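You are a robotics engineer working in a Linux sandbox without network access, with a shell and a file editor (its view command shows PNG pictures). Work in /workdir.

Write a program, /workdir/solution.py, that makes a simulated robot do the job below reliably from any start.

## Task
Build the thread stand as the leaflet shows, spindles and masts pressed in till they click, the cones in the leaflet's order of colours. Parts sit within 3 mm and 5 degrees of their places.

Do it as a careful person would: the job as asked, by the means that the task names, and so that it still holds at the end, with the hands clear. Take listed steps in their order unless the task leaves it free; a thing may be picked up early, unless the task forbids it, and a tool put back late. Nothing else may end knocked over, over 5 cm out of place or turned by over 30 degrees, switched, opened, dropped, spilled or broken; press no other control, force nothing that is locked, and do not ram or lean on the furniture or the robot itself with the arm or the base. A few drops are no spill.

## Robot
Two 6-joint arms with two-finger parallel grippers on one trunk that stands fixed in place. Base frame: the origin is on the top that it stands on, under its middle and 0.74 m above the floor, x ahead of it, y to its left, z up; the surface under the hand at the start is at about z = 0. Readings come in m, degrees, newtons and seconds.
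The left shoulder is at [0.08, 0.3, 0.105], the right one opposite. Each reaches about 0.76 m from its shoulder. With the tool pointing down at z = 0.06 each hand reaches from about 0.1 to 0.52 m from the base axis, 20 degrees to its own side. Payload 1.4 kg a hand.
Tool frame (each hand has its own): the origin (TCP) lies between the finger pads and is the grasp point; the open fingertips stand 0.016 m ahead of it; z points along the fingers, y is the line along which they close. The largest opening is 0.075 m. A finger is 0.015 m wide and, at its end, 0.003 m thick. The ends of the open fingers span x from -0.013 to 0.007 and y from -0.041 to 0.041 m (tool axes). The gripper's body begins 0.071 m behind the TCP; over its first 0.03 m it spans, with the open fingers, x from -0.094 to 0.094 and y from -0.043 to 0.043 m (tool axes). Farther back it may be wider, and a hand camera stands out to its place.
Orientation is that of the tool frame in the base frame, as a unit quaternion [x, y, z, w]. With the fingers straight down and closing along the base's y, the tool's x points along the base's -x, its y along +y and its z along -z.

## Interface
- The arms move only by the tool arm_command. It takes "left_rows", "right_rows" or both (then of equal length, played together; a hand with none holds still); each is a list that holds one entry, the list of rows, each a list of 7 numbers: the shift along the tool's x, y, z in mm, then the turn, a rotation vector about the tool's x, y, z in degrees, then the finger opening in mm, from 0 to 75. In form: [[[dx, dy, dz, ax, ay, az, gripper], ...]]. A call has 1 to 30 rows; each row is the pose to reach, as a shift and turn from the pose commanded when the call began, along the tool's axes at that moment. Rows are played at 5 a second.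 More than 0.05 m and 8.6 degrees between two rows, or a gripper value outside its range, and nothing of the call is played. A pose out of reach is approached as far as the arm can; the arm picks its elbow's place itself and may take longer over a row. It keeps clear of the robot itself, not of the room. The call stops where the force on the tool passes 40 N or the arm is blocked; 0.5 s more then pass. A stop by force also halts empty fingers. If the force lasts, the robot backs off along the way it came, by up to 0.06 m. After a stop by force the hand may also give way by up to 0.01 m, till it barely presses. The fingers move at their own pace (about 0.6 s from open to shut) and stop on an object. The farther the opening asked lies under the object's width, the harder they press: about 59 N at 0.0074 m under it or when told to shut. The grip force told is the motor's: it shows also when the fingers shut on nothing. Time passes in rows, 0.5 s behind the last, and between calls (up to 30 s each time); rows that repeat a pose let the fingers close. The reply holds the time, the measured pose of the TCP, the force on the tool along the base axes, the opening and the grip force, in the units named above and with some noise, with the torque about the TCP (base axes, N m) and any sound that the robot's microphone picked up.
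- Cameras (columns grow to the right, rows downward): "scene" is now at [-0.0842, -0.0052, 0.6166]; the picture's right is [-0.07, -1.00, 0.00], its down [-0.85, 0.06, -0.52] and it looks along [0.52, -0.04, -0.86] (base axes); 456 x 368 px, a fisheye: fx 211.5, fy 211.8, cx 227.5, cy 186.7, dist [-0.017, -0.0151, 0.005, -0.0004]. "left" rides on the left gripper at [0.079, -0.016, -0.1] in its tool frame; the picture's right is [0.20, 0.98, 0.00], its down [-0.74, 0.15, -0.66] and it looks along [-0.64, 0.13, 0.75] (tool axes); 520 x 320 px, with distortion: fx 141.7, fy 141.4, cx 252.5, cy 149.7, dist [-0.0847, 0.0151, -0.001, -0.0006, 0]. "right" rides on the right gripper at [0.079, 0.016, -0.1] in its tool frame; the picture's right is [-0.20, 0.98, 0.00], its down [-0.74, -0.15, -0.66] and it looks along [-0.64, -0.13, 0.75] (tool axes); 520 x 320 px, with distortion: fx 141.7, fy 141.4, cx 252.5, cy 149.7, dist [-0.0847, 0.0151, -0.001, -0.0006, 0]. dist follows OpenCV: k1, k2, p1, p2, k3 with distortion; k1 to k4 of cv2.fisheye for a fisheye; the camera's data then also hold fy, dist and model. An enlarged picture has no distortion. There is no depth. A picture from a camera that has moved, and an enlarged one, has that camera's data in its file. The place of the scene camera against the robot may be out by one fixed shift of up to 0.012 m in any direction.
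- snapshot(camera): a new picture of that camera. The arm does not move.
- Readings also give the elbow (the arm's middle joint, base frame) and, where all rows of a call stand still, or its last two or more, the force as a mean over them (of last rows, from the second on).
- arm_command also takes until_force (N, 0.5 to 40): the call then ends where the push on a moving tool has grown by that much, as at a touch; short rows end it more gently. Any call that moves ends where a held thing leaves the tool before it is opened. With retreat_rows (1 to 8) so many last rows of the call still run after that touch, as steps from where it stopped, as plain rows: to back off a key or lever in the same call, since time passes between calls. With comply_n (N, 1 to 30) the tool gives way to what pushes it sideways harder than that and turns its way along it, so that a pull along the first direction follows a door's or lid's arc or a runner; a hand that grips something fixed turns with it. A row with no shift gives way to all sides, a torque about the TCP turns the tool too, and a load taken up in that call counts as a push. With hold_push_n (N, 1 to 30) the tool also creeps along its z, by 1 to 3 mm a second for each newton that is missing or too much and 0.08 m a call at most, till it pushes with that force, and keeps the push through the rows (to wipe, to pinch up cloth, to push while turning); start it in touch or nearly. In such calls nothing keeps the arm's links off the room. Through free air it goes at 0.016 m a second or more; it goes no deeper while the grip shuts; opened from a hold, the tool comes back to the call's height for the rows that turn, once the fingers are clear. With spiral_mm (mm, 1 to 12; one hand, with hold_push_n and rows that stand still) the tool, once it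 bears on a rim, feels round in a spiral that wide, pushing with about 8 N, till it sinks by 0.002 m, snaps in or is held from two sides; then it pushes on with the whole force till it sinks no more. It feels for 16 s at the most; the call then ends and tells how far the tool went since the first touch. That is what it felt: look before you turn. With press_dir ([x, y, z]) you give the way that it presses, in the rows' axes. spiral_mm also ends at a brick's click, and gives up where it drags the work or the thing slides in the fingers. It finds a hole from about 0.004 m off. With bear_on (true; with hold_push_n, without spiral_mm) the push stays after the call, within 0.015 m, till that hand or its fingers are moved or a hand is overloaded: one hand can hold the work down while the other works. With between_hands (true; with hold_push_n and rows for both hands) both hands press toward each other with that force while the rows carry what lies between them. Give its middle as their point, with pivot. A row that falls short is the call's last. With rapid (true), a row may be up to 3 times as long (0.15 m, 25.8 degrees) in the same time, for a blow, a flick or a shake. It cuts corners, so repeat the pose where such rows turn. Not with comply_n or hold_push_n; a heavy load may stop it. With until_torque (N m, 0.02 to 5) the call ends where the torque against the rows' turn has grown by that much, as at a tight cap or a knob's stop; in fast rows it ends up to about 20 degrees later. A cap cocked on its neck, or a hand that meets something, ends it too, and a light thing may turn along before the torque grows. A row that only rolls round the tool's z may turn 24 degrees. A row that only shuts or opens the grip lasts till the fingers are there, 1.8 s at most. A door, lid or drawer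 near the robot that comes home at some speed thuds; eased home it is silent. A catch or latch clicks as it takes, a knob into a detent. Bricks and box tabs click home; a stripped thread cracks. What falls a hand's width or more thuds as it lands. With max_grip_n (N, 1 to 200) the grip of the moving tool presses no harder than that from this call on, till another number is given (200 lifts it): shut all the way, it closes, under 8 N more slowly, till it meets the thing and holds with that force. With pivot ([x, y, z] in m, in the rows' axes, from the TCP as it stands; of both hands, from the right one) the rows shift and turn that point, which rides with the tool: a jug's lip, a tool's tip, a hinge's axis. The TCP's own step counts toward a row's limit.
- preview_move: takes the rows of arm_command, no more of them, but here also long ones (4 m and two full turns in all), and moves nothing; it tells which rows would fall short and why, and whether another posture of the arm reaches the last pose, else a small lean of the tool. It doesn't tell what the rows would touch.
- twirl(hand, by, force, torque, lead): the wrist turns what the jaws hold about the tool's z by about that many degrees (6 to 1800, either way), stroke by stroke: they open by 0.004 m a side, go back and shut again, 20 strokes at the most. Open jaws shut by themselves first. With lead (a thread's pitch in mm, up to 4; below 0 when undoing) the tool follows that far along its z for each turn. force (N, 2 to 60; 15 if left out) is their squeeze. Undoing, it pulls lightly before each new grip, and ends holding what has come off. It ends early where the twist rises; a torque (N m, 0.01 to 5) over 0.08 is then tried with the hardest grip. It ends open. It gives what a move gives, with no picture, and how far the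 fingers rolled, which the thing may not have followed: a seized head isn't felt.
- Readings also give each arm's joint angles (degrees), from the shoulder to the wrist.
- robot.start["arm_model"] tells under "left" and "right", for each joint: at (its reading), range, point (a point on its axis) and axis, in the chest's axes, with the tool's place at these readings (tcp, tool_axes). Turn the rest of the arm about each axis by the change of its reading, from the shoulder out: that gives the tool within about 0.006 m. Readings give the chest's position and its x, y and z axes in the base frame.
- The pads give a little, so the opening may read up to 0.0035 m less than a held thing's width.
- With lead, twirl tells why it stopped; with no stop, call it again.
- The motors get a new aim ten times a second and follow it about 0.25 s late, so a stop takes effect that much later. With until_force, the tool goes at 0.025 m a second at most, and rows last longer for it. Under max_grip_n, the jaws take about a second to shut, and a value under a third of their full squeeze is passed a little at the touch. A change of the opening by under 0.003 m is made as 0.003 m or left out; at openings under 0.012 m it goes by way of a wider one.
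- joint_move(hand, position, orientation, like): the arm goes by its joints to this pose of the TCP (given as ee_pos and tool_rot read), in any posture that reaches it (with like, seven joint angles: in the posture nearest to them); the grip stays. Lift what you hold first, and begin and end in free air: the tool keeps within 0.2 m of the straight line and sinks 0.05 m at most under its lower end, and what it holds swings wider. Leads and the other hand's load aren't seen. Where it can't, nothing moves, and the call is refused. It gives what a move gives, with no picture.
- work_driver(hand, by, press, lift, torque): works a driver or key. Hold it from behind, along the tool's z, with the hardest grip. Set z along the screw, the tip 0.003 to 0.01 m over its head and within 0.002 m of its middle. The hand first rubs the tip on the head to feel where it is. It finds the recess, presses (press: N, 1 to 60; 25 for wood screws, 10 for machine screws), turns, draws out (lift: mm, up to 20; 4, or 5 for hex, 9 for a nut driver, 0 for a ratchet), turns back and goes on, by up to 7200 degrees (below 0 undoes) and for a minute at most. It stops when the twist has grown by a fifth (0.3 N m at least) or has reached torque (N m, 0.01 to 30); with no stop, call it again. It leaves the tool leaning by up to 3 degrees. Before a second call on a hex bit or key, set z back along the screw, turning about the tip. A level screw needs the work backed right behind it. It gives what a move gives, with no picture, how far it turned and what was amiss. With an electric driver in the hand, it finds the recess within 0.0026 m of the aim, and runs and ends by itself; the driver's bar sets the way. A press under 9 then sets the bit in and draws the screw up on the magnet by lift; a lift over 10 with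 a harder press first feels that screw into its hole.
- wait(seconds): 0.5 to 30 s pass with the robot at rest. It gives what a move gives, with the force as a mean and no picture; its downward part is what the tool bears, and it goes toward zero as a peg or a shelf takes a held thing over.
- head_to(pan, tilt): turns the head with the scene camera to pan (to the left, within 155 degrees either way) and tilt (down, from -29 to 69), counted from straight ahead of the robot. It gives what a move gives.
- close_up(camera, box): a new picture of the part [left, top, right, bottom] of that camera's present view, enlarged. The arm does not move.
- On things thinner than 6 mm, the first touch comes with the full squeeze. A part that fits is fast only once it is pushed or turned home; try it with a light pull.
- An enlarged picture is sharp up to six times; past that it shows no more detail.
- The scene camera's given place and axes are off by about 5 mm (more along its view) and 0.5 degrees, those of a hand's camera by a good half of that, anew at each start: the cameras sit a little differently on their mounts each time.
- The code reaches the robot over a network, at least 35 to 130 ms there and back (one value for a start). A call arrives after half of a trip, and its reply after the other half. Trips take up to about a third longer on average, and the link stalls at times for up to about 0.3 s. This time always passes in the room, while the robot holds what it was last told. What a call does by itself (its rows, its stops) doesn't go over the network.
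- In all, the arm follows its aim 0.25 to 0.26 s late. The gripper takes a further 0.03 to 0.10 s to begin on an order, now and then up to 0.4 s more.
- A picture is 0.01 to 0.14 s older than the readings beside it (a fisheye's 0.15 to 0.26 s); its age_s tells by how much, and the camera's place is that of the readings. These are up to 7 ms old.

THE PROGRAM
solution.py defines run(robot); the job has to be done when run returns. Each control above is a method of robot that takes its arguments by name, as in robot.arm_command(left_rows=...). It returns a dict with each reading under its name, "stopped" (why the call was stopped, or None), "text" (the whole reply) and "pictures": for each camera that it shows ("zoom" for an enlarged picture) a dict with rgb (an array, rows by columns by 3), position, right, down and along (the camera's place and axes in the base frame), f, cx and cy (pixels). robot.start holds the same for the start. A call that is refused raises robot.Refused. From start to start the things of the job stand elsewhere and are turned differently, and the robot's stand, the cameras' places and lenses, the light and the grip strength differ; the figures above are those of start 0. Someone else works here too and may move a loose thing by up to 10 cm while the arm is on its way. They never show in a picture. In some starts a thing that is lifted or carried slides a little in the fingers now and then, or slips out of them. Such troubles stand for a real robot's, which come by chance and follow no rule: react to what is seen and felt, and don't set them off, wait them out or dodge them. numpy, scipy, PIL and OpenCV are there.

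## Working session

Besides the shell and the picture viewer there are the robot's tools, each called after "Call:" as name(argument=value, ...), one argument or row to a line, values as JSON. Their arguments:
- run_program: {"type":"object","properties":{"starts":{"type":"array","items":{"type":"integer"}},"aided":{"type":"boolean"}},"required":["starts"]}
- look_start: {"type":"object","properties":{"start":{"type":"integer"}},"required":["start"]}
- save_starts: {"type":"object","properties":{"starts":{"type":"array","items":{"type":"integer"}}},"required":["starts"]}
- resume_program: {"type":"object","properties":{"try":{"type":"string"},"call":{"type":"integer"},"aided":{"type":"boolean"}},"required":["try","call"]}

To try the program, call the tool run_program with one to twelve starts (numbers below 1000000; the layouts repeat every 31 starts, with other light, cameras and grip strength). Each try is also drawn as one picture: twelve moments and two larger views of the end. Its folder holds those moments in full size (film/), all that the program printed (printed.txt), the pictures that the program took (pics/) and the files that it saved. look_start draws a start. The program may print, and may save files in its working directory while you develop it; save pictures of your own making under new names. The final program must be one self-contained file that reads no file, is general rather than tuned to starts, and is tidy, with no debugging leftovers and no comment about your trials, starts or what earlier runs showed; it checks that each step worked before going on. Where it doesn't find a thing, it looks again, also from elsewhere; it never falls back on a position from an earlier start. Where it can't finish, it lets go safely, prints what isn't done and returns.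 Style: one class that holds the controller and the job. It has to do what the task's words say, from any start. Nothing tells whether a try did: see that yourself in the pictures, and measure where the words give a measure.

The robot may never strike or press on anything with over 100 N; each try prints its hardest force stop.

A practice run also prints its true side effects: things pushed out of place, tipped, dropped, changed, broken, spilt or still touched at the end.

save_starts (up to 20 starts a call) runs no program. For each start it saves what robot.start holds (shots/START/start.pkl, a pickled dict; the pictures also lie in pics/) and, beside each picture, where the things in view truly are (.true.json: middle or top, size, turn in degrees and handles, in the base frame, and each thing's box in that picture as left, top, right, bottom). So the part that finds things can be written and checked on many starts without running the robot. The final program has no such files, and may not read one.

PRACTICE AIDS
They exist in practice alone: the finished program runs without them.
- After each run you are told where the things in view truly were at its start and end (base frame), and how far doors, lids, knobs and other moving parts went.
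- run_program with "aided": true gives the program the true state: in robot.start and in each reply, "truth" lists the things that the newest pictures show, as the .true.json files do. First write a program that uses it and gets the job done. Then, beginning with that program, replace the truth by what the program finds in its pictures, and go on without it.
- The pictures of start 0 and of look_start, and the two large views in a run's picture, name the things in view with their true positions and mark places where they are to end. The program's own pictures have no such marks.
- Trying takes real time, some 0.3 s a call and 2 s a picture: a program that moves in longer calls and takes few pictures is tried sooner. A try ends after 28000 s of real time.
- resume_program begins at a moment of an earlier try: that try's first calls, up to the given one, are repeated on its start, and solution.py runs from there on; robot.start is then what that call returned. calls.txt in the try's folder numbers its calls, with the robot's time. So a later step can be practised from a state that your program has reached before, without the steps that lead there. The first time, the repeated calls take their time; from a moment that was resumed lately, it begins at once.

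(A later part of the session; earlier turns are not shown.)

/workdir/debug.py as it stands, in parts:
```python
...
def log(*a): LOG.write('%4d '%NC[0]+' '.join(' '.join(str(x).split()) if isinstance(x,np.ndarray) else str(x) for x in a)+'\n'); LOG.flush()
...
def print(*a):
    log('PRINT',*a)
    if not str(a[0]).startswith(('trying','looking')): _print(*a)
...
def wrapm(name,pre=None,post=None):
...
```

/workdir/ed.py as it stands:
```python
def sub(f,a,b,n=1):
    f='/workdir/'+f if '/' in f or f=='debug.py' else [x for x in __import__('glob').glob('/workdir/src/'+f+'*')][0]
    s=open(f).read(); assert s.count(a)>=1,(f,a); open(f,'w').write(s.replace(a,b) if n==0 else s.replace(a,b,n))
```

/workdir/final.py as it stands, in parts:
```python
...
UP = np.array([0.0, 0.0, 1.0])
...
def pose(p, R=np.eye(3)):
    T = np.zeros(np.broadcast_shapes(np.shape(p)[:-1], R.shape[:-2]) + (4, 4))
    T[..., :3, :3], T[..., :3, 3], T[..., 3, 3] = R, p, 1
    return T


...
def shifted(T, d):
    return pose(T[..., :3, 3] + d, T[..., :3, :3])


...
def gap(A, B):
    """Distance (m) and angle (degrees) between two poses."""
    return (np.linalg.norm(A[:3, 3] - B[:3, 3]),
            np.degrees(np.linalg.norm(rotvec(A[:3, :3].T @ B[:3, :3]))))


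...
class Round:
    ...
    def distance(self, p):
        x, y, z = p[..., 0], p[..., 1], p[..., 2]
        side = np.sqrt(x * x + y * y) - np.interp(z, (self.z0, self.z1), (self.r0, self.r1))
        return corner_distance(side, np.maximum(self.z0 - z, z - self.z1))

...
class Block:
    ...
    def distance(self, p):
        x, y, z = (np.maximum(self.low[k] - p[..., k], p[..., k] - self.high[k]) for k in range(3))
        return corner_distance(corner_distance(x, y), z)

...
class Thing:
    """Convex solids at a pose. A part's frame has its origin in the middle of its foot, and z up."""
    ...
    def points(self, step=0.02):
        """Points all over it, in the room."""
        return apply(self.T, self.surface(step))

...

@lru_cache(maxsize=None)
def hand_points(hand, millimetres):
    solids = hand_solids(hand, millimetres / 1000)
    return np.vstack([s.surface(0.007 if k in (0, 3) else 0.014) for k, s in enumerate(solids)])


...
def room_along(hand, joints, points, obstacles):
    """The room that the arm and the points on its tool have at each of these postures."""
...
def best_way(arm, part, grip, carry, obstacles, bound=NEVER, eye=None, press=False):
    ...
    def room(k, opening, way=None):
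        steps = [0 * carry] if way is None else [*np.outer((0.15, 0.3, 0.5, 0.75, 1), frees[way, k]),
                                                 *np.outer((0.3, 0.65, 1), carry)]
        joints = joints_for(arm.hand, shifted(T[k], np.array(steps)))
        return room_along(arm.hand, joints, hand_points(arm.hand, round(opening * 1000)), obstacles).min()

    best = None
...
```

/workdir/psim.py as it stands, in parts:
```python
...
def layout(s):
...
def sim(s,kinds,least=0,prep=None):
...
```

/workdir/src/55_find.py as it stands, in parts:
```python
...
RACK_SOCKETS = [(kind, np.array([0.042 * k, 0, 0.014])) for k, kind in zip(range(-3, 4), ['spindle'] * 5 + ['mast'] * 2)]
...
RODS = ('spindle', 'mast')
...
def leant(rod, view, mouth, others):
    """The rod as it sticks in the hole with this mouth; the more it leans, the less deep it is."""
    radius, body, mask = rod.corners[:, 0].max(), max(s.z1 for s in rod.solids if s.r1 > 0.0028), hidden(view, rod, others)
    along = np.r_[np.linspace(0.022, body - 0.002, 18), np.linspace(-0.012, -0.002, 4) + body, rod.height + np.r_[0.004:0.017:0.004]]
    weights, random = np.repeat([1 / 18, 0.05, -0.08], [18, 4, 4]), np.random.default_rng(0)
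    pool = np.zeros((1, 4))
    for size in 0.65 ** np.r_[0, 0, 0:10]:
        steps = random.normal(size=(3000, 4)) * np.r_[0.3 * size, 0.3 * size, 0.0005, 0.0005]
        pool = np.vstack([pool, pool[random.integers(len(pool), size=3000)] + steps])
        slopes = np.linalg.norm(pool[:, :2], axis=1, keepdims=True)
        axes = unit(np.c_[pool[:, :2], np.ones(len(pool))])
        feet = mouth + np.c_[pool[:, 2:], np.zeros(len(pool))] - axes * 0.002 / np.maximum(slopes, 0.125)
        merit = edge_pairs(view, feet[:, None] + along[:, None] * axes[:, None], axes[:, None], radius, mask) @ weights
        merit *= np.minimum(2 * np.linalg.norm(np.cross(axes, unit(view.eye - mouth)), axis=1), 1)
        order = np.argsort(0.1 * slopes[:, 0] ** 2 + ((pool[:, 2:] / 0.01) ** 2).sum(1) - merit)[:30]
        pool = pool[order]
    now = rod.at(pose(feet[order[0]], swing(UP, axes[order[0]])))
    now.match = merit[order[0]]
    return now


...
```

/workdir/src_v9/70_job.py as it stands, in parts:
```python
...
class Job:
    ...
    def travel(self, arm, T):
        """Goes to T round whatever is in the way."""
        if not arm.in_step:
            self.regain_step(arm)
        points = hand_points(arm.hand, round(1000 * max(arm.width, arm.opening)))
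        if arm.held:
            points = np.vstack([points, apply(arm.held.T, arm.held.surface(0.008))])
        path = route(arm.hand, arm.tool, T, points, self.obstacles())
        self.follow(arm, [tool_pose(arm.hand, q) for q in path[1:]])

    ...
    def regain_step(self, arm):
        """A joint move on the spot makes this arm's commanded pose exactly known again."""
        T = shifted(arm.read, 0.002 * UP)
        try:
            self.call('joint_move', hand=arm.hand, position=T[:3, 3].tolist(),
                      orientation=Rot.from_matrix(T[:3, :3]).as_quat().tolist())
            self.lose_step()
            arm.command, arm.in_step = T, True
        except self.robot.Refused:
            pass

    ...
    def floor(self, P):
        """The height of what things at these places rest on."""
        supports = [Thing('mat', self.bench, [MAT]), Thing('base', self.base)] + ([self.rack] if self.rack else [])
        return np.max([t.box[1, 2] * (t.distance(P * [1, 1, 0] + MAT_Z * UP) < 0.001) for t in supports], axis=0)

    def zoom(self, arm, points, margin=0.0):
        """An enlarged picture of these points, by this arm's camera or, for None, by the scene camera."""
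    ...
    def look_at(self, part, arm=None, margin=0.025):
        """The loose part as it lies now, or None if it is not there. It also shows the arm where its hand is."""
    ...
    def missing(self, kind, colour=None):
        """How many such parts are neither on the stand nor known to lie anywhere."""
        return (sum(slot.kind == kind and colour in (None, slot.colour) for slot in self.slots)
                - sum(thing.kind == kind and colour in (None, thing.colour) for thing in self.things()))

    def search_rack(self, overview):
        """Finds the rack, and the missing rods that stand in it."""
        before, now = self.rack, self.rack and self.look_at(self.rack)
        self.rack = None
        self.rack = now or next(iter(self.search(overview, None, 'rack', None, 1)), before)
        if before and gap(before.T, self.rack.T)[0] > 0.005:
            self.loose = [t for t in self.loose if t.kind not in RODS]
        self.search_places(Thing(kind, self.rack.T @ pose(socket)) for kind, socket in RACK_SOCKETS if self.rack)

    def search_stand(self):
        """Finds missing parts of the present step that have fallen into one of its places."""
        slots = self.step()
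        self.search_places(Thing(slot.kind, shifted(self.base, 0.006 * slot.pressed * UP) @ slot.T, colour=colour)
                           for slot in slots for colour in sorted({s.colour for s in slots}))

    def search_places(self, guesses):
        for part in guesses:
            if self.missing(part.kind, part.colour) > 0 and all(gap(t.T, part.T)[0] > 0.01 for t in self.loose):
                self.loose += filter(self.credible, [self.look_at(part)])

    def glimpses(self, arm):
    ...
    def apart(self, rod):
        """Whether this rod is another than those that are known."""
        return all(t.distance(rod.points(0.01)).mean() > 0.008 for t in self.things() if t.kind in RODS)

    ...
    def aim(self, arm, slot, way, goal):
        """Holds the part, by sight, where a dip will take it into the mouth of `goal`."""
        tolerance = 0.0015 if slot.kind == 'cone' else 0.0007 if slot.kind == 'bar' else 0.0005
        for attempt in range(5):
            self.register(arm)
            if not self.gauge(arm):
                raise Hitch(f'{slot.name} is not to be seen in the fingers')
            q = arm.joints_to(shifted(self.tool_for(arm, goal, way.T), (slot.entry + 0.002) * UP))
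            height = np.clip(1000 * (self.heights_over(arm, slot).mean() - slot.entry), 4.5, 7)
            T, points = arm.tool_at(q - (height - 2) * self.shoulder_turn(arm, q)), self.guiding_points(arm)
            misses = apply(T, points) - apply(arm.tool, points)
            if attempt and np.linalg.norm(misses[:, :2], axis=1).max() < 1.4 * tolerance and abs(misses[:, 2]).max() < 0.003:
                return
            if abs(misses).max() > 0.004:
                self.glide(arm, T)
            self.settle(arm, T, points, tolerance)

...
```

```bash
cd /workdir && cat debug.py x_drop.py && cat t67.py
```

```text
# ======== practice only
import os,time,pickle,traceback
np.set_printoptions(precision=1,suppress=True,linewidth=220)
LOG=open('log.txt','w'); os.makedirs('dbg',exist_ok=True); NC=[0]; NP=[0]; JOB=[None]; CTX=['']; DYN=[]
def log(*a): LOG.write('%4d '%NC[0]+' '.join(' '.join(str(x).split()) if isinstance(x,np.ndarray) else str(x) for x in a)+'\n'); LOG.flush()
_print=print
def print(*a):
    log('PRINT',*a)
    if not str(a[0]).startswith(('trying','looking')): _print(*a)
ArmState.force=np.zeros(3)
class Rob:
    def __init__(s,r): s.r=r; s.start=r.start; s.Refused=r.Refused; s.truth=None
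    def __getattr__(s,n):
        f=getattr(s.r,n)
        def g(**k):
            NC[0]+=1
            if NC[0]==CAP: raise RuntimeError('call cap')
            r=f(**k)
            if 'truth' in r: s.truth=r['truth']
            if 'left_force' in r:
                for a in JOB[0].arms: a.force=np.array(r[a.hand+'_force'])
            if n not in('close_up','snapshot'):
                ex=[l for l in r['text'].split('\n') if l and not l.startswith(('left_','right_','chest','head ','clock','right joints','left joints','stops so far'))]
                if ex or r['stopped']: log('   TEXT',str(ex)[:200],'w',r['left_gripper_width'],r['right_gripper_width'])
            return r
        return g
def _draw(view,thing,im,col):
    for s in thing.solids:
        p=apply(inverse(view.T)@thing.T,s.corners)
        if p[:,2].min()<0.01: continue
        uv=view.project(apply(thing.T,s.corners))
        cv2.polylines(im,[np.round(cv2.convexHull(uv.astype(np.float32))*16).astype(np.int32)],True,col,1,cv2.LINE_AA,4)
def pack(v): return ({k:x for k,x in v.data.items() if k!='rgb'},cv2.imencode('.jpg',v.rgb,[1,98])[1],v.T,v.white,[(c.T,[s.corners for s in c.solids]) for c in v.cover])
def packt(L): return [(o.kind,o.colour,o.T) for o in L]
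_fit=fit
def fit(thing,views,spread,others=(),levels=3):
    f=_fit(thing,views,spread,others,levels)
    if CTX[0]=='inspect' and levels==2: log('   insp',thing.kind,'d',(f.centre-thing.centre)*1000,'lean %.1f match %.2f seen %.2f'%(f.lean,f.match,f.seen))
    if levels==3 and views:
        ims=[]
        for v in views:
            im=v.rgb.copy(); _draw(v,f,im,(255,0,255)); c=np.zeros((456,im.shape[1],3),np.uint8); c[:im.shape[0]]=im; ims.append(c)
        NP[0]+=1; name='dbg/%04d_%03d_%s'%(NC[0],NP[0],thing.kind)
        cv2.imwrite(name+'.jpg',np.hstack(ims)[...,::-1])
        if KEEP: pickle.dump((packt([thing,f]),spread,packt(others),[pack(v) for v in views]),open(name+'.pkl','wb'))
        d=difference(f.T,thing.T); log('   fit',thing.kind,'d',d[:3]*1000,np.degrees(d[3:]),'m %.2f s %.2f'%(f.match,f.seen),'dr',f.drift*1000,'nv',len(views),'c',f.centre*1000,'lean %.1f'%f.lean,terr(f))
    return f
KEEP=True; CAP=1500
NAMES={'spindle':'spindle','mast':'mast','holder':'cone holder','cone':'machine cone','bar':'guide bar'}
def terr(f):
    T=JOB[0].robot.truth
    if not T or not hasattr(JOB[0],'to_true'): return ''
    c=apply(JOB[0].to_true,f.centre); L=[(np.linalg.norm(np.array(t['centre'])-c),t) for t in T if t['name']==NAMES.get(f.kind)]
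    if not L: return ''
    e,t=min(L,key=lambda x:x[0]); return 'TE %s %s'%(' '.join(str((c-t['centre'])*1000).split()),t['tilt']) if e<0.04 else 'TE none'
def wrapm(name,pre=None,post=None):
    f=getattr(Job,name)
    def g(s,*a,**k):
        if pre: pre(s,*a,**k)
        t=time.process_time()
        r=f(s,*a,**k)
        if post: post(s,r,time.process_time()-t,*a,**k)
        return r
    setattr(Job,name,g)
def hd(T): return 'p%s hd %.0f tilt %.0f'%(' '.join(str((T[:3,3]*1000).round()).split()),heading(T[:3,2]),angle_between(T[:3,2],-UP))
def true_base(T):
    b=[t for t in T or [] if t['name']=='stand base']
    return pose([*b[0]['centre'][:2],0.03],turn(UP,b[0]['yaw']+90))@pose([0.0087,0,0]) if b else None
def pbase(s,r,t):
    tb=true_base(s.robot.truth or s.robot.start.get('truth'))
    if tb is not None: s.to_true=tb@inverse(s.base)
    log('base',s.base[:3,3]*1000,heading(s.base[:3,0]))
wrapm('find_base',post=pbase)
wrapm('calibrate_mount',post=lambda s,r,t,a:log('mount',a.hand,(a.mount-a.given_mount)[:3,3]*1000))
wrapm('read_leaflet',post=lambda s,r,t:log('colours',r))
wrapm('search',post=lambda s,r,t,o,a,k,c,n:[log('found',f.kind,f.colour,f.centre*1000,'lean %.0f match %.2f seen %.2f'%(f.lean,f.match,f.seen),terr(f)) for f in r])
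wrapm('search_rods',pre=lambda s,a:B0.update(l=list(s.loose)),post=lambda s,r,t,a:[log('found',f.kind,f.centre*1000,'lean %.0f'%f.lean,terr(f),'%.0fs'%t) for f in s.loose if not any(f is o for o in B0['l'])])
wrapm('glimpses',post=lambda s,r,t,a:[log('glimpse',a and a.hand,f.kind,f.centre*1000,'lean %.0f match %.2f seen %.2f'%(f.lean,f.match,f.seen),terr(f),'%.0fs'%t) for f in r[:6]])
wrapm('rack_hangs',post=lambda s,r,t,a:log('  hangs',r))
_rested=rested
def rested(rod,views,*a):
    r=_rested(rod,views,*a)
    if len(views)>1: log('   rested',r.centre*1000,'lean %.0f m %.2f'%(r.lean,r.match),terr(r))
    return r
def pplan(r): return 'cost %.1f %s %s lean %.0f grip %.0f/%.0f | take %.1f %s open %.0f | put %.1f %s'%(r.cost,r.arm.hand,' '.join(str((r.part.centre*1000).round()).split()),r.part.lean,angle_between(r.grip.T[:3,2],-UP),r.grip.T[2,3]*1000,r.take.cost,hd(r.take.T),r.take.opening*1000,r.put.cost,hd(r.put.T))
wrapm('choose',post=lambda s,r,t,sl:log('=== ',r.part.kind,r.part.colour,'->',r.put.slot.name,'%.0fs'%t,pplan(r)))
wrapm('regain_step',post=lambda s,r,t,a:log('  resync',a.hand,a.in_step))
wrapm('hover',pre=lambda s,a,*x:log('  hover',a.hand,x))
B0={}
wrapm('track_base',pre=lambda s,**k:B0.update(b=s.base),post=lambda s,r,t,**k:log('  track FAILED') if s.base is B0['b'] else log('  track',difference(s.base,B0['b'])[[0,1,5]]*1000) if abs(difference(s.base,B0['b'])).max()>0.0015 else None)
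wrapm('register',pre=lambda s,a:B0.update(t=a.tool),post=lambda s,r,t,a:log('  reg',r,(a.tool-B0['t'])[:3,3]*1000,'%.0f'%getattr(a,'surprise',0)))
wrapm('settle',pre=lambda s,*a:B0.update(n=NC[0]),post=lambda s,r,t,a,T,P,tol:log('  settle',NC[0]-B0['n'],((apply(T,P)-apply(a.tool,P))*1000).ravel()))
def pglide(s,r,t,a,T,*x):
    P=s.guiding_points(a) if a.held else np.zeros((1,3)); log('  glide',T[:3,3]*1000,'err',((apply(a.tool,P)-apply(T,P))*1000).ravel(),'F',a.force,'w %.1f'%(a.width*1000))
wrapm('glide',post=pglide)
wrapm('travel',post=lambda s,r,t,a,T:log('  travel',a.hand,hd(T),'err',(a.tool-T)[:3,3]*1000,'%.1fs'%t))
wrapm('set_fingers',post=lambda s,r,t,a,o,**k:log('  fingers %.1f'%(a.width*1000)))
def pdip(s,r,t,a,*x):
    log('  dip',AIMED[0],'->',offs(s,a))
def offs(s,a):
    sl,way=AIMED[1:]; P=s.guiding_points(a); return ((apply(a.tool,P)-apply(shifted(s.tool_for(a,s.base@sl.T,way.T),sl.entry*UP),P))*1000).ravel()
AIMED=[0,0,0]
def paim(s,r,t,a,sl,way,*x): AIMED[1:]=sl,way; AIMED[0]=offs(s,a)
wrapm('dip',post=pdip); wrapm('aim',post=paim)
wrapm('on_pins',post=lambda s,r,t,sl,d:log('  pins',(apply(r,MAST_HOLES)-apply(s.base@sl.T,MAST_HOLES))[:,:2].ravel()*1000))
wrapm('aim',pre=lambda s,a,sl,*x:log('  AIM',sl.name))
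def ppress(s,r,t,a,*x,**k):
    import sys
    fr=sys._getframe(); names=[]
    while fr: names.append(fr.f_code.co_name); fr=fr.f_back
    DYN.append((NC[0],a.hand,joints_for(a.hand,a.command),a.q.copy(),a.sense.copy(),a.held and (a.held.kind,a.held.centre),[n for n in names if n in('settle','glide','travel','press','insert','aim','take','put','set_fingers')],a.in_step,a.force))
    if isinstance(CTX[0],Slot) and a.held: sl=CTX[0]; log('   press',(apply(a.tool,s.guiding_points(a))[0]-(s.base@sl.T)[:3,3])*1000,'F',a.force,'w %.1f'%(a.width*1000))
wrapm('play',post=ppress)
wrapm('press',pre=lambda s,a,sl,*x:CTX.__setitem__(0,sl),post=lambda *a:CTX.__setitem__(0,''))
wrapm('stand_clear',pre=lambda s,a:CTX.__setitem__(0,''))
wrapm('inspect',pre=lambda s:CTX.__setitem__(0,'inspect'),post=lambda *a:CTX.__setitem__(0,''))
def report(job):
    r=job.robot.snapshot(camera='scene'); tb=true_base(r.get('truth'))
    if tb is not None:
        log('END',' | '.join('%s %s %s'%(t['name'].split()[-1],' '.join(str((apply(inverse(tb),t['centre'])*1000).round()).split()),t['tilt']) for t in r['truth'] if t['name'] in NAMES.values()))
    pickle.dump(DYN,open('dyn.pkl','wb'))
def run(robot):
    job=JOB[0]=Job(Rob(robot))
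    try: job.run()
    except Exception: log(traceback.format_exc()); _print('CRASH',traceback.format_exc()[-150:])
    report(job)
ROUNDS=30

# ---- practice: let go of chosen parts on the way, to exercise the recovery
_travel=Job.travel; SEEN={}
_rng=np.random.default_rng(int(time.time()*1000)%100000+os.getpid())
def travel(s,arm,T):
    if arm.held:
        k=arm.held.kind
        if id(CUR[0])!=CUR[1]:
            CUR[1]=id(CUR[0]); SEEN[k]=SEEN.get(k,0)+1
            if SEEN[k] in DROPS.get(k,()):
                points=np.vstack([hand_points(arm.hand,round(1000*arm.width)),apply(arm.held.T,arm.held.surface(0.008))])
                path=route(arm.hand,arm.tool,T,points,s.obstacles()); n=0 if _rng.random()<0.55 else min(len(path)-1,int(_rng.integers(3,10)))
                if n>1: s.follow(arm,[tool_pose(arm.hand,q) for q in path[1:n]])
                log('PRINT FORCED DROP',k,hd(arm.tool)); arm.held=None; arm.opening=arm.width+0.012
                try: s.play(arm,[arm.command]*4)
                except Hitch: pass
                arm.opening=0.0; arm.halted=True
                raise Hitch('the held thing left the tool (forced)')
    return _travel(s,arm,T)
Job.travel=travel
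CUR=[None,None]; KEEPP=[]
wrapm('take',pre=lambda s,p:(KEEPP.append(p),CUR.__setitem__(0,p)))
DROPS={k:(int(_rng.integers(1,n+1)),) for k,n,p in (('spindle',5,0.8),('holder',5,0.3),('cone',5,0.4),('mast',2,0.6),('bar',1,0.5)) if _rng.random()<p}; CAP=2400; ROUNDS=50
from t44 import *
np.set_printoptions(precision=0,suppress=True)
def tiles(run,lo,hi,far):
    out=[]
    names=[l.split()[-1] for l in open(f'runs/{run}/calls.txt') if l[:1].isdigit()]
    for c in range(lo,hi):
        if names[c-1]!='close_up': continue
        v=load(picname(run,c))
        if np.linalg.norm(np.array(v.data['position'])-far.data['position'])<0.002: out.append((c,View(v.data,far.T,far.white)))
    return out
ims=[]
for run,call,lo,hi in (('022_start174',775,776,808),('022_start158',1096,1097,1128),('022_start164',91,88,92),('022_start164',102,100,103),('022_start164',325,326,357),('022_start161',275,268,305),('022_start172',275,268,305),('022_start166',165,158,195)):
    things,fix,bench,far=world(run,call)
    rack=[t for t in things if t.kind=='rack']
    if not rack: rack=[fitfile(run,call)[0][0][1]]
    V=tiles(run,lo,hi,far); print(run,len(V))
    for k,(kind,sock) in enumerate(RACK_SOCKETS):
        rod=Thing(kind,rack[0].T@pose(sock)); mouth=apply(rod.T,0.016*UP)
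        others=[t for t in things if gap(t.T,rod.T)[0]>0.01]; there=len(others)<len(things)
        P=np.array([mouth,mouth+rod.height*UP*0.9]); P=np.vstack([P[0]]+[P[1]+0.25*rod.height*d for d in np.vstack([np.eye(3)[:2],-np.eye(3)[:2]])])
        ok=[(c,v) for c,v in V if v.shows(P).all()]
        if not ok: continue
        c,v=min(ok,key=lambda x:x[1].pixel_size(mouth)); t=time.process_time()
        r=leant(rod,v,mouth,others); t=time.process_time()-t
        f=fit(r,[v],resting_spread(r,0.005),others)
        print('  ',k,kind,there,c,'px %.2f'%(v.pixel_size(mouth)*1000),'lean %.0f hd %.0f m %.2f'%(r.lean,heading(r.T[:3,2]),r.match),r.centre*1000,'| lean %.0f m %.2f'%(f.lean,f.match),'%.1fs'%t)
        if f.match>0.48 and f.lean>6: ims.append(crop(v,[f],2,20))
mont(ims,'view/m.png',5,1)
```

```bash
cd /workdir && python3 - <<'E'
from ed import sub
sub('55','''    along = np.r_[np.linspace(0.022, body - 0.002, 18), np.linspace(-0.012, -0.002, 4) + body, rod.height + np.r_[0.004:0.017:0.004]]
''','''    along = np.r_[np.linspace(0.022, body - 0.002, 18), np.linspace(-0.012, -0.002, 4) + body,
                  np.linspace(0.004, 0.016, 4) + rod.height]
''')
sub('70','''        self.search_places(Thing(kind, self.rack.T @ pose(socket)) for kind, socket in RACK_SOCKETS if self.rack)
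''','''        self.search_places([Thing(kind, self.rack.T @ pose(at)) for kind, at in RACK_SOCKETS if self.rack], bool(before))
''')
sub('70','''        self.search_places(Thing(slot.kind, shifted(self.base, 0.006 * slot.pressed * UP) @ slot.T, colour=colour)
                           for slot in slots for colour in sorted({s.colour for s in slots}))

    def search_places(self, guesses):
        for part in guesses:
            if self.missing(part.kind, part.colour) > 0 and all(gap(t.T, part.T)[0] > 0.01 for t in self.loose):
                self.loose += filter(self.credible, [self.look_at(part)])
''','''        self.search_places([Thing(slot.kind, shifted(self.base, 0.006 * slot.pressed * UP) @ slot.T, colour=colour)
                            for slot in slots for colour in sorted({s.colour for s in slots})], True)

    def search_places(self, guesses, fallen):
        """Looks for missing parts at these poses. A rod that has fallen into a hole may lean far."""
        for part in guesses:
            taken = any(np.linalg.norm((t.T - part.T)[:2, 3]) < 0.01 for t in self.loose)
            if self.missing(part.kind, part.colour) > 0 and not taken:
                view = fallen and part.kind in RODS and self.zoom(None, part.points(), 0.5 * part.height)
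                if view:
                    stuck = leant(part, view, np.r_[part.T[:2, 3], self.floor(part.centre)], self.things())
                    part = stuck if stuck.match > 0.5 and self.apart(stuck) else part
                self.loose += filter(self.credible, [self.look_at(part)])
''')
sub('70','''        except Hitch:
            if not (self.clicked and arm.held):
                raise
        return self.clicked
''','''        except Hitch:
            if arm.held is None:
                raise
        return self.clicked
''')
sub('70','''        tolerance = 0.0015 if slot.kind == 'cone' else 0.0007 if slot.kind == 'bar' else 0.0005
        for attempt''','''        tolerance = 0.0015 if slot.kind == 'cone' else 0.0007 if slot.kind == 'bar' else 0.0005
        self.regain_step(arm)
        for attempt''')
sub('70','''        if not arm.in_step:
            self.regain_step(arm)
        points''','''        self.regain_step(arm)
        points''')
sub('70','''        """A joint move on the spot makes this arm's commanded pose exactly known again."""
        T =''','''        """A joint move on the spot makes this arm's commanded pose exactly known again."""
        if arm.in_step:
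            return
        T =''')
sub('debug.py',"wrapm('regain_step',post=lambda s,r,t,a:log('  resync',a.hand,a.in_step))","wrapm('regain_step',pre=lambda s,a:a.in_step or log('  resync',a.hand))")
sub('60','''        return room_along(arm.hand, joints, hand_points(arm.hand, round(opening * 1000)), obstacles).min()
''','''        return min(room_along(arm.hand, joints, hand_points(arm.hand, millimetres), things).min()
                   for millimetres, things in ((round(opening * 1000), obstacles), (75, body)) if things)
''')
sub('60','''    @lru_cache(maxsize=None)
    def room(k, opening, way=None):
''','''    body = [t for t in obstacles if t.kind == 'robot' and t.distance(part.centre) < 0.15]

    @lru_cache(maxsize=None)
    def room(k, opening, way=None):
        """The arm's own guard keeps the hand off the robot's body as if the fingers were wide open."""
''')
E
grep -n "fixtures\b" src/70_job.py | head; grep -n "def arm_links" -A22 src/*.py | head -60; grep -n "HEAD_POST =" -A4 src/*.py; ls shots | tr '\n' ' '
```

```text
67:        self.fixtures = HEAD_POST + [arm_links(hand, parked_joints(hand))[0] for hand in SIDE]
207:        return self.fixtures + self.things(but)
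313:        printed = [t for t in self.fixtures if t.kind == 'leaflet']
502:        leaflet = next(t for t in self.fixtures if t.kind == 'leaflet')
527:        self.fixtures += [Thing('ground', np.eye(4), [Block((-0.3, 1), (-1, 1), (-0.2, 0))]),
530:        self.fixtures += [Thing('leaflet', self.bench @ T, [block]) for T, block in NEIGHBOURS]
src/40_shapes.py:136:def arm_links(hand, q):
src/40_shapes.py-137-    points = arm_chain(hand, q)[1]
src/40_shapes.py-138-    foot = Thing('robot', pose(points[0] * [1, 1, 0]), [Block((-0.045, 0.045), (-0.11, 0.11), (0, 0.018)),
src/40_shapes.py-139-                                                        Round(0, 0.065, 0.13, 0.065)])
src/40_shapes.py-140-    elbow = points[2] + 0.03 * unit(points[2] - points[1])
src/40_shapes.py-141-    return [foot, link(points[1], elbow, 0.068), link(points[2], points[3], 0.06), link(points[3], points[4], 0.045)]
src/40_shapes.py-142-
src/40_shapes.py-143-
src/40_shapes.py-144-HEAD_POST = [Thing('robot', np.eye(4), [Round(0, 0.058, 0.05, 0.05)]), link(np.zeros(3), np.array([-0.09, 0, 0.4]), 0.028)]
src/40_shapes.py:144:HEAD_POST = [Thing('robot', np.eye(4), [Round(0, 0.058, 0.05, 0.05)]), link(np.zeros(3), np.array([-0.09, 0, 0.4]), 0.028)]
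0 1 10 11 12 13 14 15 16 17 18 19 2 3 4 6 7 8 9 
```

```bash
cd /workdir && export OMP_NUM_THREADS=1; (timeout 560 python3 psim.py 0,1,2,3,4,6,8,9,10 holder,cone,bar 6 > ps_a.txt 2>&1 &) ; timeout 560 python3 psim.py 11,12,13,14,15,16,17,18,19 holder,cone,bar 6 > ps_b.txt 2>&1; sleep 5; cut -c1-210 ps_a.txt ps_b.txt
```

```text
0 holder black -> holder 5  2s cost 7.3 left [ 177. -208. 28.] lean 0 grip 55/44 | take 0.0 p[ 175. -199. 47.] hd -80 tilt 55 o45 | put 4.2 p[ 369. -215. 74.] hd -80 tilt 55
0 bar navy -> the guide bar  6s cost 15.6 right [285. -67. 17.] lean 90 grip 90/6 | take 8.5 p[285. -68. 27.] hd 90 tilt 5 o21 | put 3.6 p[ 361. -109. 170.] hd 5 tilt 90
1 cone blue -> a free place (lean 0) 45s cost 14.4 left [121. 82. 19.] lean 95 grip 60/65 | take 4.2 p[103. 86. 22.] hd -22 tilt 36 o61 | put 6.6 p[151. 61. 65.] hd -130 tilt 60
3 cone blue -> a free place (lean 95) 51s cost 18.6 left [118. 137. 19.] lean 95 grip 90/24 | take 0.7 p[141. 137. 21.] hd 1 tilt 5 o67 | put 12.1 p[327. 383. 21.] hd 90 tilt 5
3 cone blue -> a free place (lean 0) 11s cost 8.1 left [327. 360. 19.] lean 95 grip 60/62 | take 1.4 p[327. 345. 25.] hd 90 tilt 35 o61 | put 4.1 p[145. -53. 62.] hd -80 tilt 60
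3 bar navy -> the guide bar  2s cost 8.0 left [ 262. -101. 24.] lean 0 grip 40/14 | take 2.8 p[258. -37. 32.] hd -86 tilt 40 o46 | put 0.9 p[367. -36. 178.] hd -90 tilt 40
4 FAIL there is no way to take a holder 0s
4 cone blue -> a free place (lean 0) 34s cost 15.9 left [114. 92. 19.] lean 95 grip 70/74 | take 4.0 p[87. 92. 22.] hd -15 tilt 26 o59 | put 7.6 p[307. 166. 80.] hd -90 tilt 70
4 bar navy -> a free place (lean 0) 5s cost 13.4 right [ 177. -170. 6.] lean 0 grip 0/16 | take 3.2 p[ 177. -141. 16.] hd 0 tilt 0 o31 | put 8.6 p[245. -71. 34.] hd 0 tilt 0
6 cone yellow -> a free place (lean 95) 24s cost 14.0 left [255. 330. 19.] lean 95 grip 80/59 | take 0.7 p[255. 342. 25.] hd -88 tilt 15 o61 | put 10.3 p[327. 348. 25.] hd 90 tilt 15
6 cone white -> a free place (lean 95) 41s cost 18.2 left [113. 88. 19.] lean 95 grip 110/59 | take 1.0 p[101. 86. 25.] hd -169 tilt 15 o61 | put 12.6 p[407. 233. 31.] hd 90 tilt 15
6 cone white -> cone 4  1s cost 8.6 left [407. 220. 25.] lean 95 grip 50/73 | take 2.6 p[407. 246. 29.] hd -90 tilt 45 o59 | put 3.1 p[ 364. -152. 107.] hd -70 tilt 50
8 holder black -> holder 4  3s cost 6.3 left [439. 230. 31.] lean 0 grip 50/45 | take 0.0 p[430. 232. 51.] hd -10 tilt 50 o45 | put 3.3 p[ 353. -152. 75.] hd -79 tilt 50
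8 holder black -> holder 5  15s cost 14.4 left [ 170. -242. 29.] lean 0 grip 50/45 | take 7.3 p[ 173. -234. 49.] hd -110 tilt 50 o45 | put 4.2 p[ 354. -210. 75.] hd -79 tilt 50
8 cone yellow -> a free place (lean 95) 20s cost 14.0 left [311. 325. 19.] lean 95 grip 80/59 | take 0.9 p[313. 337. 25.] hd -100 tilt 15 o61 | put 10.1 p[326. 344. 25.] hd 91 tilt 15
9 cone white -> a free place (lean 95) 48s cost 18.4 right [210. 299. 19.] lean 95 grip 140/29 | take 0.8 p[211. 281. 24.] hd 98 tilt 46 o64 | put 11.9 p[278. 128. 29.] hd 47 tilt 45
9 cone white -> a free place (lean 0) 16s cost 8.8 left [291. 141. 25.] lean 95 grip 65/61 | take 1.0 p[300. 151. 31.] hd -133 tilt 30 o61 | put 5.0 p[285. 146. 67.] hd -40 tilt 65
9 bar navy -> the guide bar  2s cost 7.8 left [ 248. -148. 24.] lean 0 grip 35/14 | take 2.8 p[250. -84. 32.] hd -92 tilt 35 o46 | put 1.1 p[357. -53. 178.] hd -88 tilt 35
11 cone blue -> cone 3  1s cost 6.8 left [195. 359. 54.] lean 0 grip 15/76 | take 3.0 p[193. 356. 83.] hd 60 tilt 15 o59 | put 3.3 p[346. 104. 111.] hd -57 tilt 15
12 holder black -> holder 5  14s cost 11.8 right [ 578. -406. 31.] lean 0 grip 35/39 | take 6.6 p[ 572. -411. 45.] hd 40 tilt 35 o38 | put 3.2 p[ 359. -266. 69.] hd 0 tilt 35
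12 bar navy -> the guide bar  2s cost 8.3 left [185. -99. 12.] lean 0 grip 40/14 | take 2.1 p[175. -6. 20.] hd -84 tilt 40 o31 | put 0.8 p[367. -57. 178.] hd -90 tilt 40
13 cone red -> cone 1  0s cost 6.0 left [351. 312. 19.] lean 95 grip 80/69 | take 1.7 p[344. 333. 24.] hd -73 tilt 15 o59 | put 0.8 p[354. 16. 104.] hd -59 tilt 80
14 cone green -> a free place (lean 95) 37s cost 16.7 left [340. 313. 19.] lean 95 grip 100/61 | take 1.9 p[343. 326. 25.] hd 77 tilt 5 o61 | put 10.3 p[285. 152. 31.] hd -178 tilt 5
14 cone green -> cone 5  4s cost 7.1 right [299. 153. 25.] lean 95 grip 60/62 | take 3.0 p[284. 152. 31.] hd 2 tilt 35 o61 | put 1.6 p[ 347. -227. 96.] hd 52 tilt 60
14 cone yellow -> a free place (lean 95) 28s cost 15.2 left [ 84. 102. 19.] lean 95 grip 100/61 | take 1.1 p[ 70. 102. 25.] hd -179 tilt 5 o61 | put 9.7 p[298. 167. 31.] hd 92 tilt 5
14 cone yellow -> cone 2  1s cost 6.2 left [299. 153. 25.] lean 95 grip 55/72 | take 2.2 p[298. 178. 30.] hd -88 tilt 40 o59 | put 1.0 p[345. -41. 107.] hd -88 tilt 55
15 cone yellow -> a free place (lean 95) 26s cost 14.5 left [279. 312. 19.] lean 95 grip 80/59 | take 0.8 p[282. 324. 25.] hd -102 tilt 15 o61 | put 10.6 p[315. 379. 25.] hd 88 tilt 15
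16 holder black -> holder 5  1s cost 6.4 right [ 556. -375. 31.] lean 0 grip 30/40 | take 1.8 p[ 552. -380. 46.] hd 50 tilt 30 o38 | put 3.1 p[ 344. -232. 70.] hd 19 tilt 30
16 cone yellow -> a free place (lean 0) 28s cost 13.5 left [342. 303. 19.] lean 95 grip 60/65 | take 3.5 p[343. 321. 22.] hd -92 tilt 35 o61 | put 6.4 p[298. 152. 71.] hd -100 tilt 60
16 cone blue -> a free place (lean 0) 40s cost 14.2 left [109. 105. 19.] lean 95 grip 60/55 | take 2.7 p[101. 108. 23.] hd -26 tilt 36 o62 | put 6.9 p[298. 152. 61.] hd -100 tilt 60
17 cone blue -> a free place (lean 95) 39s cost 17.6 left [113. 93. 19.] lean 95 grip 100/61 | take 1.1 p[99. 91. 25.] hd -173 tilt 5 o61 | put 12.1 p[407. 234. 31.] hd 90 tilt 5
17 cone blue -> cone 3  1s cost 8.1 left [407. 220. 25.] lean 95 grip 50/73 | take 2.6 p[407. 246. 29.] hd -90 tilt 45 o59 | put 2.6 p[364. -94. 107.] hd -70 tilt 50
17 bar navy -> a free place (lean 0) 3s cost 9.5 left [ 200. -125. 17.] lean 0 grip 10/16 | take 0.4 p[ 200. -123. 27.] hd -106 tilt 10 o46 | put 8.5 p[245. -98. 34.] hd -90 tilt 10
18 cone green -> a free place (lean 95) 34s cost 22.5 right [120. 115. 19.] lean 95 grip 70/74 | take 6.1 p[ 94. 109. 22.] hd 29 tilt 26 o44 | put 12.1 p[280. 159. 28.] hd 17 tilt 26
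18 cone green -> cone 5  3s cost 6.8 right [307. 160. 25.] lean 95 grip 65/61 | take 2.6 p[293. 160. 31.] hd -0 tilt 30 o61 | put 1.5 p[ 361. -221. 96.] hd 40 tilt 65
18 cone yellow -> a free place (lean 95) 25s cost 16.3 left [119. 161. 19.] lean 95 grip 100/24 | take 0.3 p[142. 158. 21.] hd 173 tilt 5 o67 | put 10.0 p[407. 197. 27.] hd 90 tilt 5
18 cone yellow -> cone 2  1s cost 6.1 left [407. 220. 25.] lean 95 grip 55/72 | take 1.9 p[407. 245. 30.] hd -90 tilt 40 o59 | put 1.2 p[367. -35. 107.] hd -90 tilt 55
19 holder black -> holder 5  1s cost 6.2 right [481. 79. 31.] lean 0 grip 40/38 | take 0.8 p[480. 71. 44.] hd 80 tilt 40 o47 | put 3.1 p[ 350. -258. 68.] hd 28 tilt 40
19 cone green -> a free place (lean 95) 28s cost 27.8 right [158. 258. 19.] lean 95 grip 140/15 | take 9.2 p[172. 230. 25.] hd 123 tilt 46 o67 | put 12.3 p[247. 103. 30.] hd 43 tilt 45
19 cone green -> a free place (lean 0) 14s cost 9.0 left [270. 125. 25.] lean 95 grip 60/62 | take 1.2 p[281. 135. 31.] hd -137 tilt 35 o61 | put 5.2 p[265. 130. 68.] hd -50 tilt 60
19 bar navy -> a free place (lean 0) 6s cost 11.5 right [ 192. -155. 12.] lean 0 grip 0/16 | take 1.9 p[ 192. -155. 22.] hd 0 tilt 0 o46 | put 9.1 p[ 239. -134. 34.] hd 0 tilt 0
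```

```bash
cd /workdir && export OMP_NUM_THREADS=1; head -20 dev.py; python3 - <<'E'
from psim import *
job=layout(4)
for t in job.loose:
    if t.kind not in RODS: print(t.kind,t.centre*1000,t.lean)
sim(4,['holder'],0)
E
grep -h "=== " runs/022_start*/log.txt | head -0; ls runs | grep -E "start(4|35|66|97|128|159)$"
```

```text
import glob,json,pickle,sys,os
for f in sorted(glob.glob('/workdir/src/[1-6]*.py')): exec(compile(open(f).read(),f,'exec'))
from mont import mont
np.set_printoptions(precision=4,suppress=True,linewidth=200)
def load(p):
    p=p[:-4] if p.endswith('.png') else p
    d=json.load(open(p+'.json')); d['rgb']=cv2.imread(p+'.png')[...,::-1].copy()
    return View(d)
def save(name,im,scale=1):
    im=np.clip(im,0,255).astype(np.uint8)
    if im.ndim==3: im=im[...,::-1]
    if scale!=1: im=cv2.resize(im,None,fx=scale,fy=scale,interpolation=cv2.INTER_CUBIC)
    cv2.imwrite('/workdir/view/'+name+'.png',im)
def last(k=1): return sorted(glob.glob('/workdir/runs/*'))[-k]
def survey_log(s,run='008'):
    d=pickle.load(open(f'/workdir/runs/{run}_start{s}/log.pkl','rb'))
    t=[t for t in d['truth'] if t['name']=='stand base'][0]
    base=pose([*t['centre'][:2],0.03],turn(UP,t['yaw']+90))@pose([0.0095,0,0])
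    g=sight_base(View(d['base']),base,0.04)
    return d,base,g.view.T
holder [458.  62.  31.] 0.00011459665254114654
cone [476. 233.  54.] 0.00011459665254114654
holder [480. -27.  31.] 0.00011459665254114654
cone [295. 212.  54.] 0.00011459665254114654
holder [ 459. -239.   31.] 0.00011459665254114654
cone [114.  92.  19.] 94.99999999989497
holder [ 457. -115.   31.] 0.00011459665254114654
cone [218. 208.  54.] 0.00011459665254114654
cone [385. 247.  54.] 0.00011459665254114654
bar [ 177. -170.    6.] 0.00011459665254114654
4 holder black -> holder 1  1s cost 3.6 left [458. 62. 31.] lean 0 grip 20/33 | take 0.0 p[453. 65. 39.] hd -30 tilt 20 o49 | put 3.4 p[366. 21. 63.] hd -80 tilt 20
4 holder black -> holder 2  1s cost 4.0 right [480. -27. 31.] lean 0 grip 20/33 | take 0.3 p[477. -32. 39.] hd 60 tilt 20 o49 | put 3.5 p[366. -47. 63.] hd 80 tilt 20
4 holder black -> holder 3  0s cost 3.6 right [ 459. -239. 31.] lean 0 grip 15/33 | take 0.0 p[ 455. -241. 39.] hd 20 tilt 15 o49 | put 3.5 p[ 366. -104. 63.] hd 80 tilt 15
4 holder black -> holder 4  1s cost 4.2 right [ 457. -115. 31.] lean 0 grip 20/41 | take 0.3 p[ 452. -116. 47.] hd 10 tilt 20 o47 | put 3.2 p[ 365. -163. 71.] hd 70 tilt 20
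4 FAIL there is no way to take a holder 0s
008_start4
014_start4
015_start4
016_start4
017_start35
018_start66
019_start66
020_start97
021_start128
```

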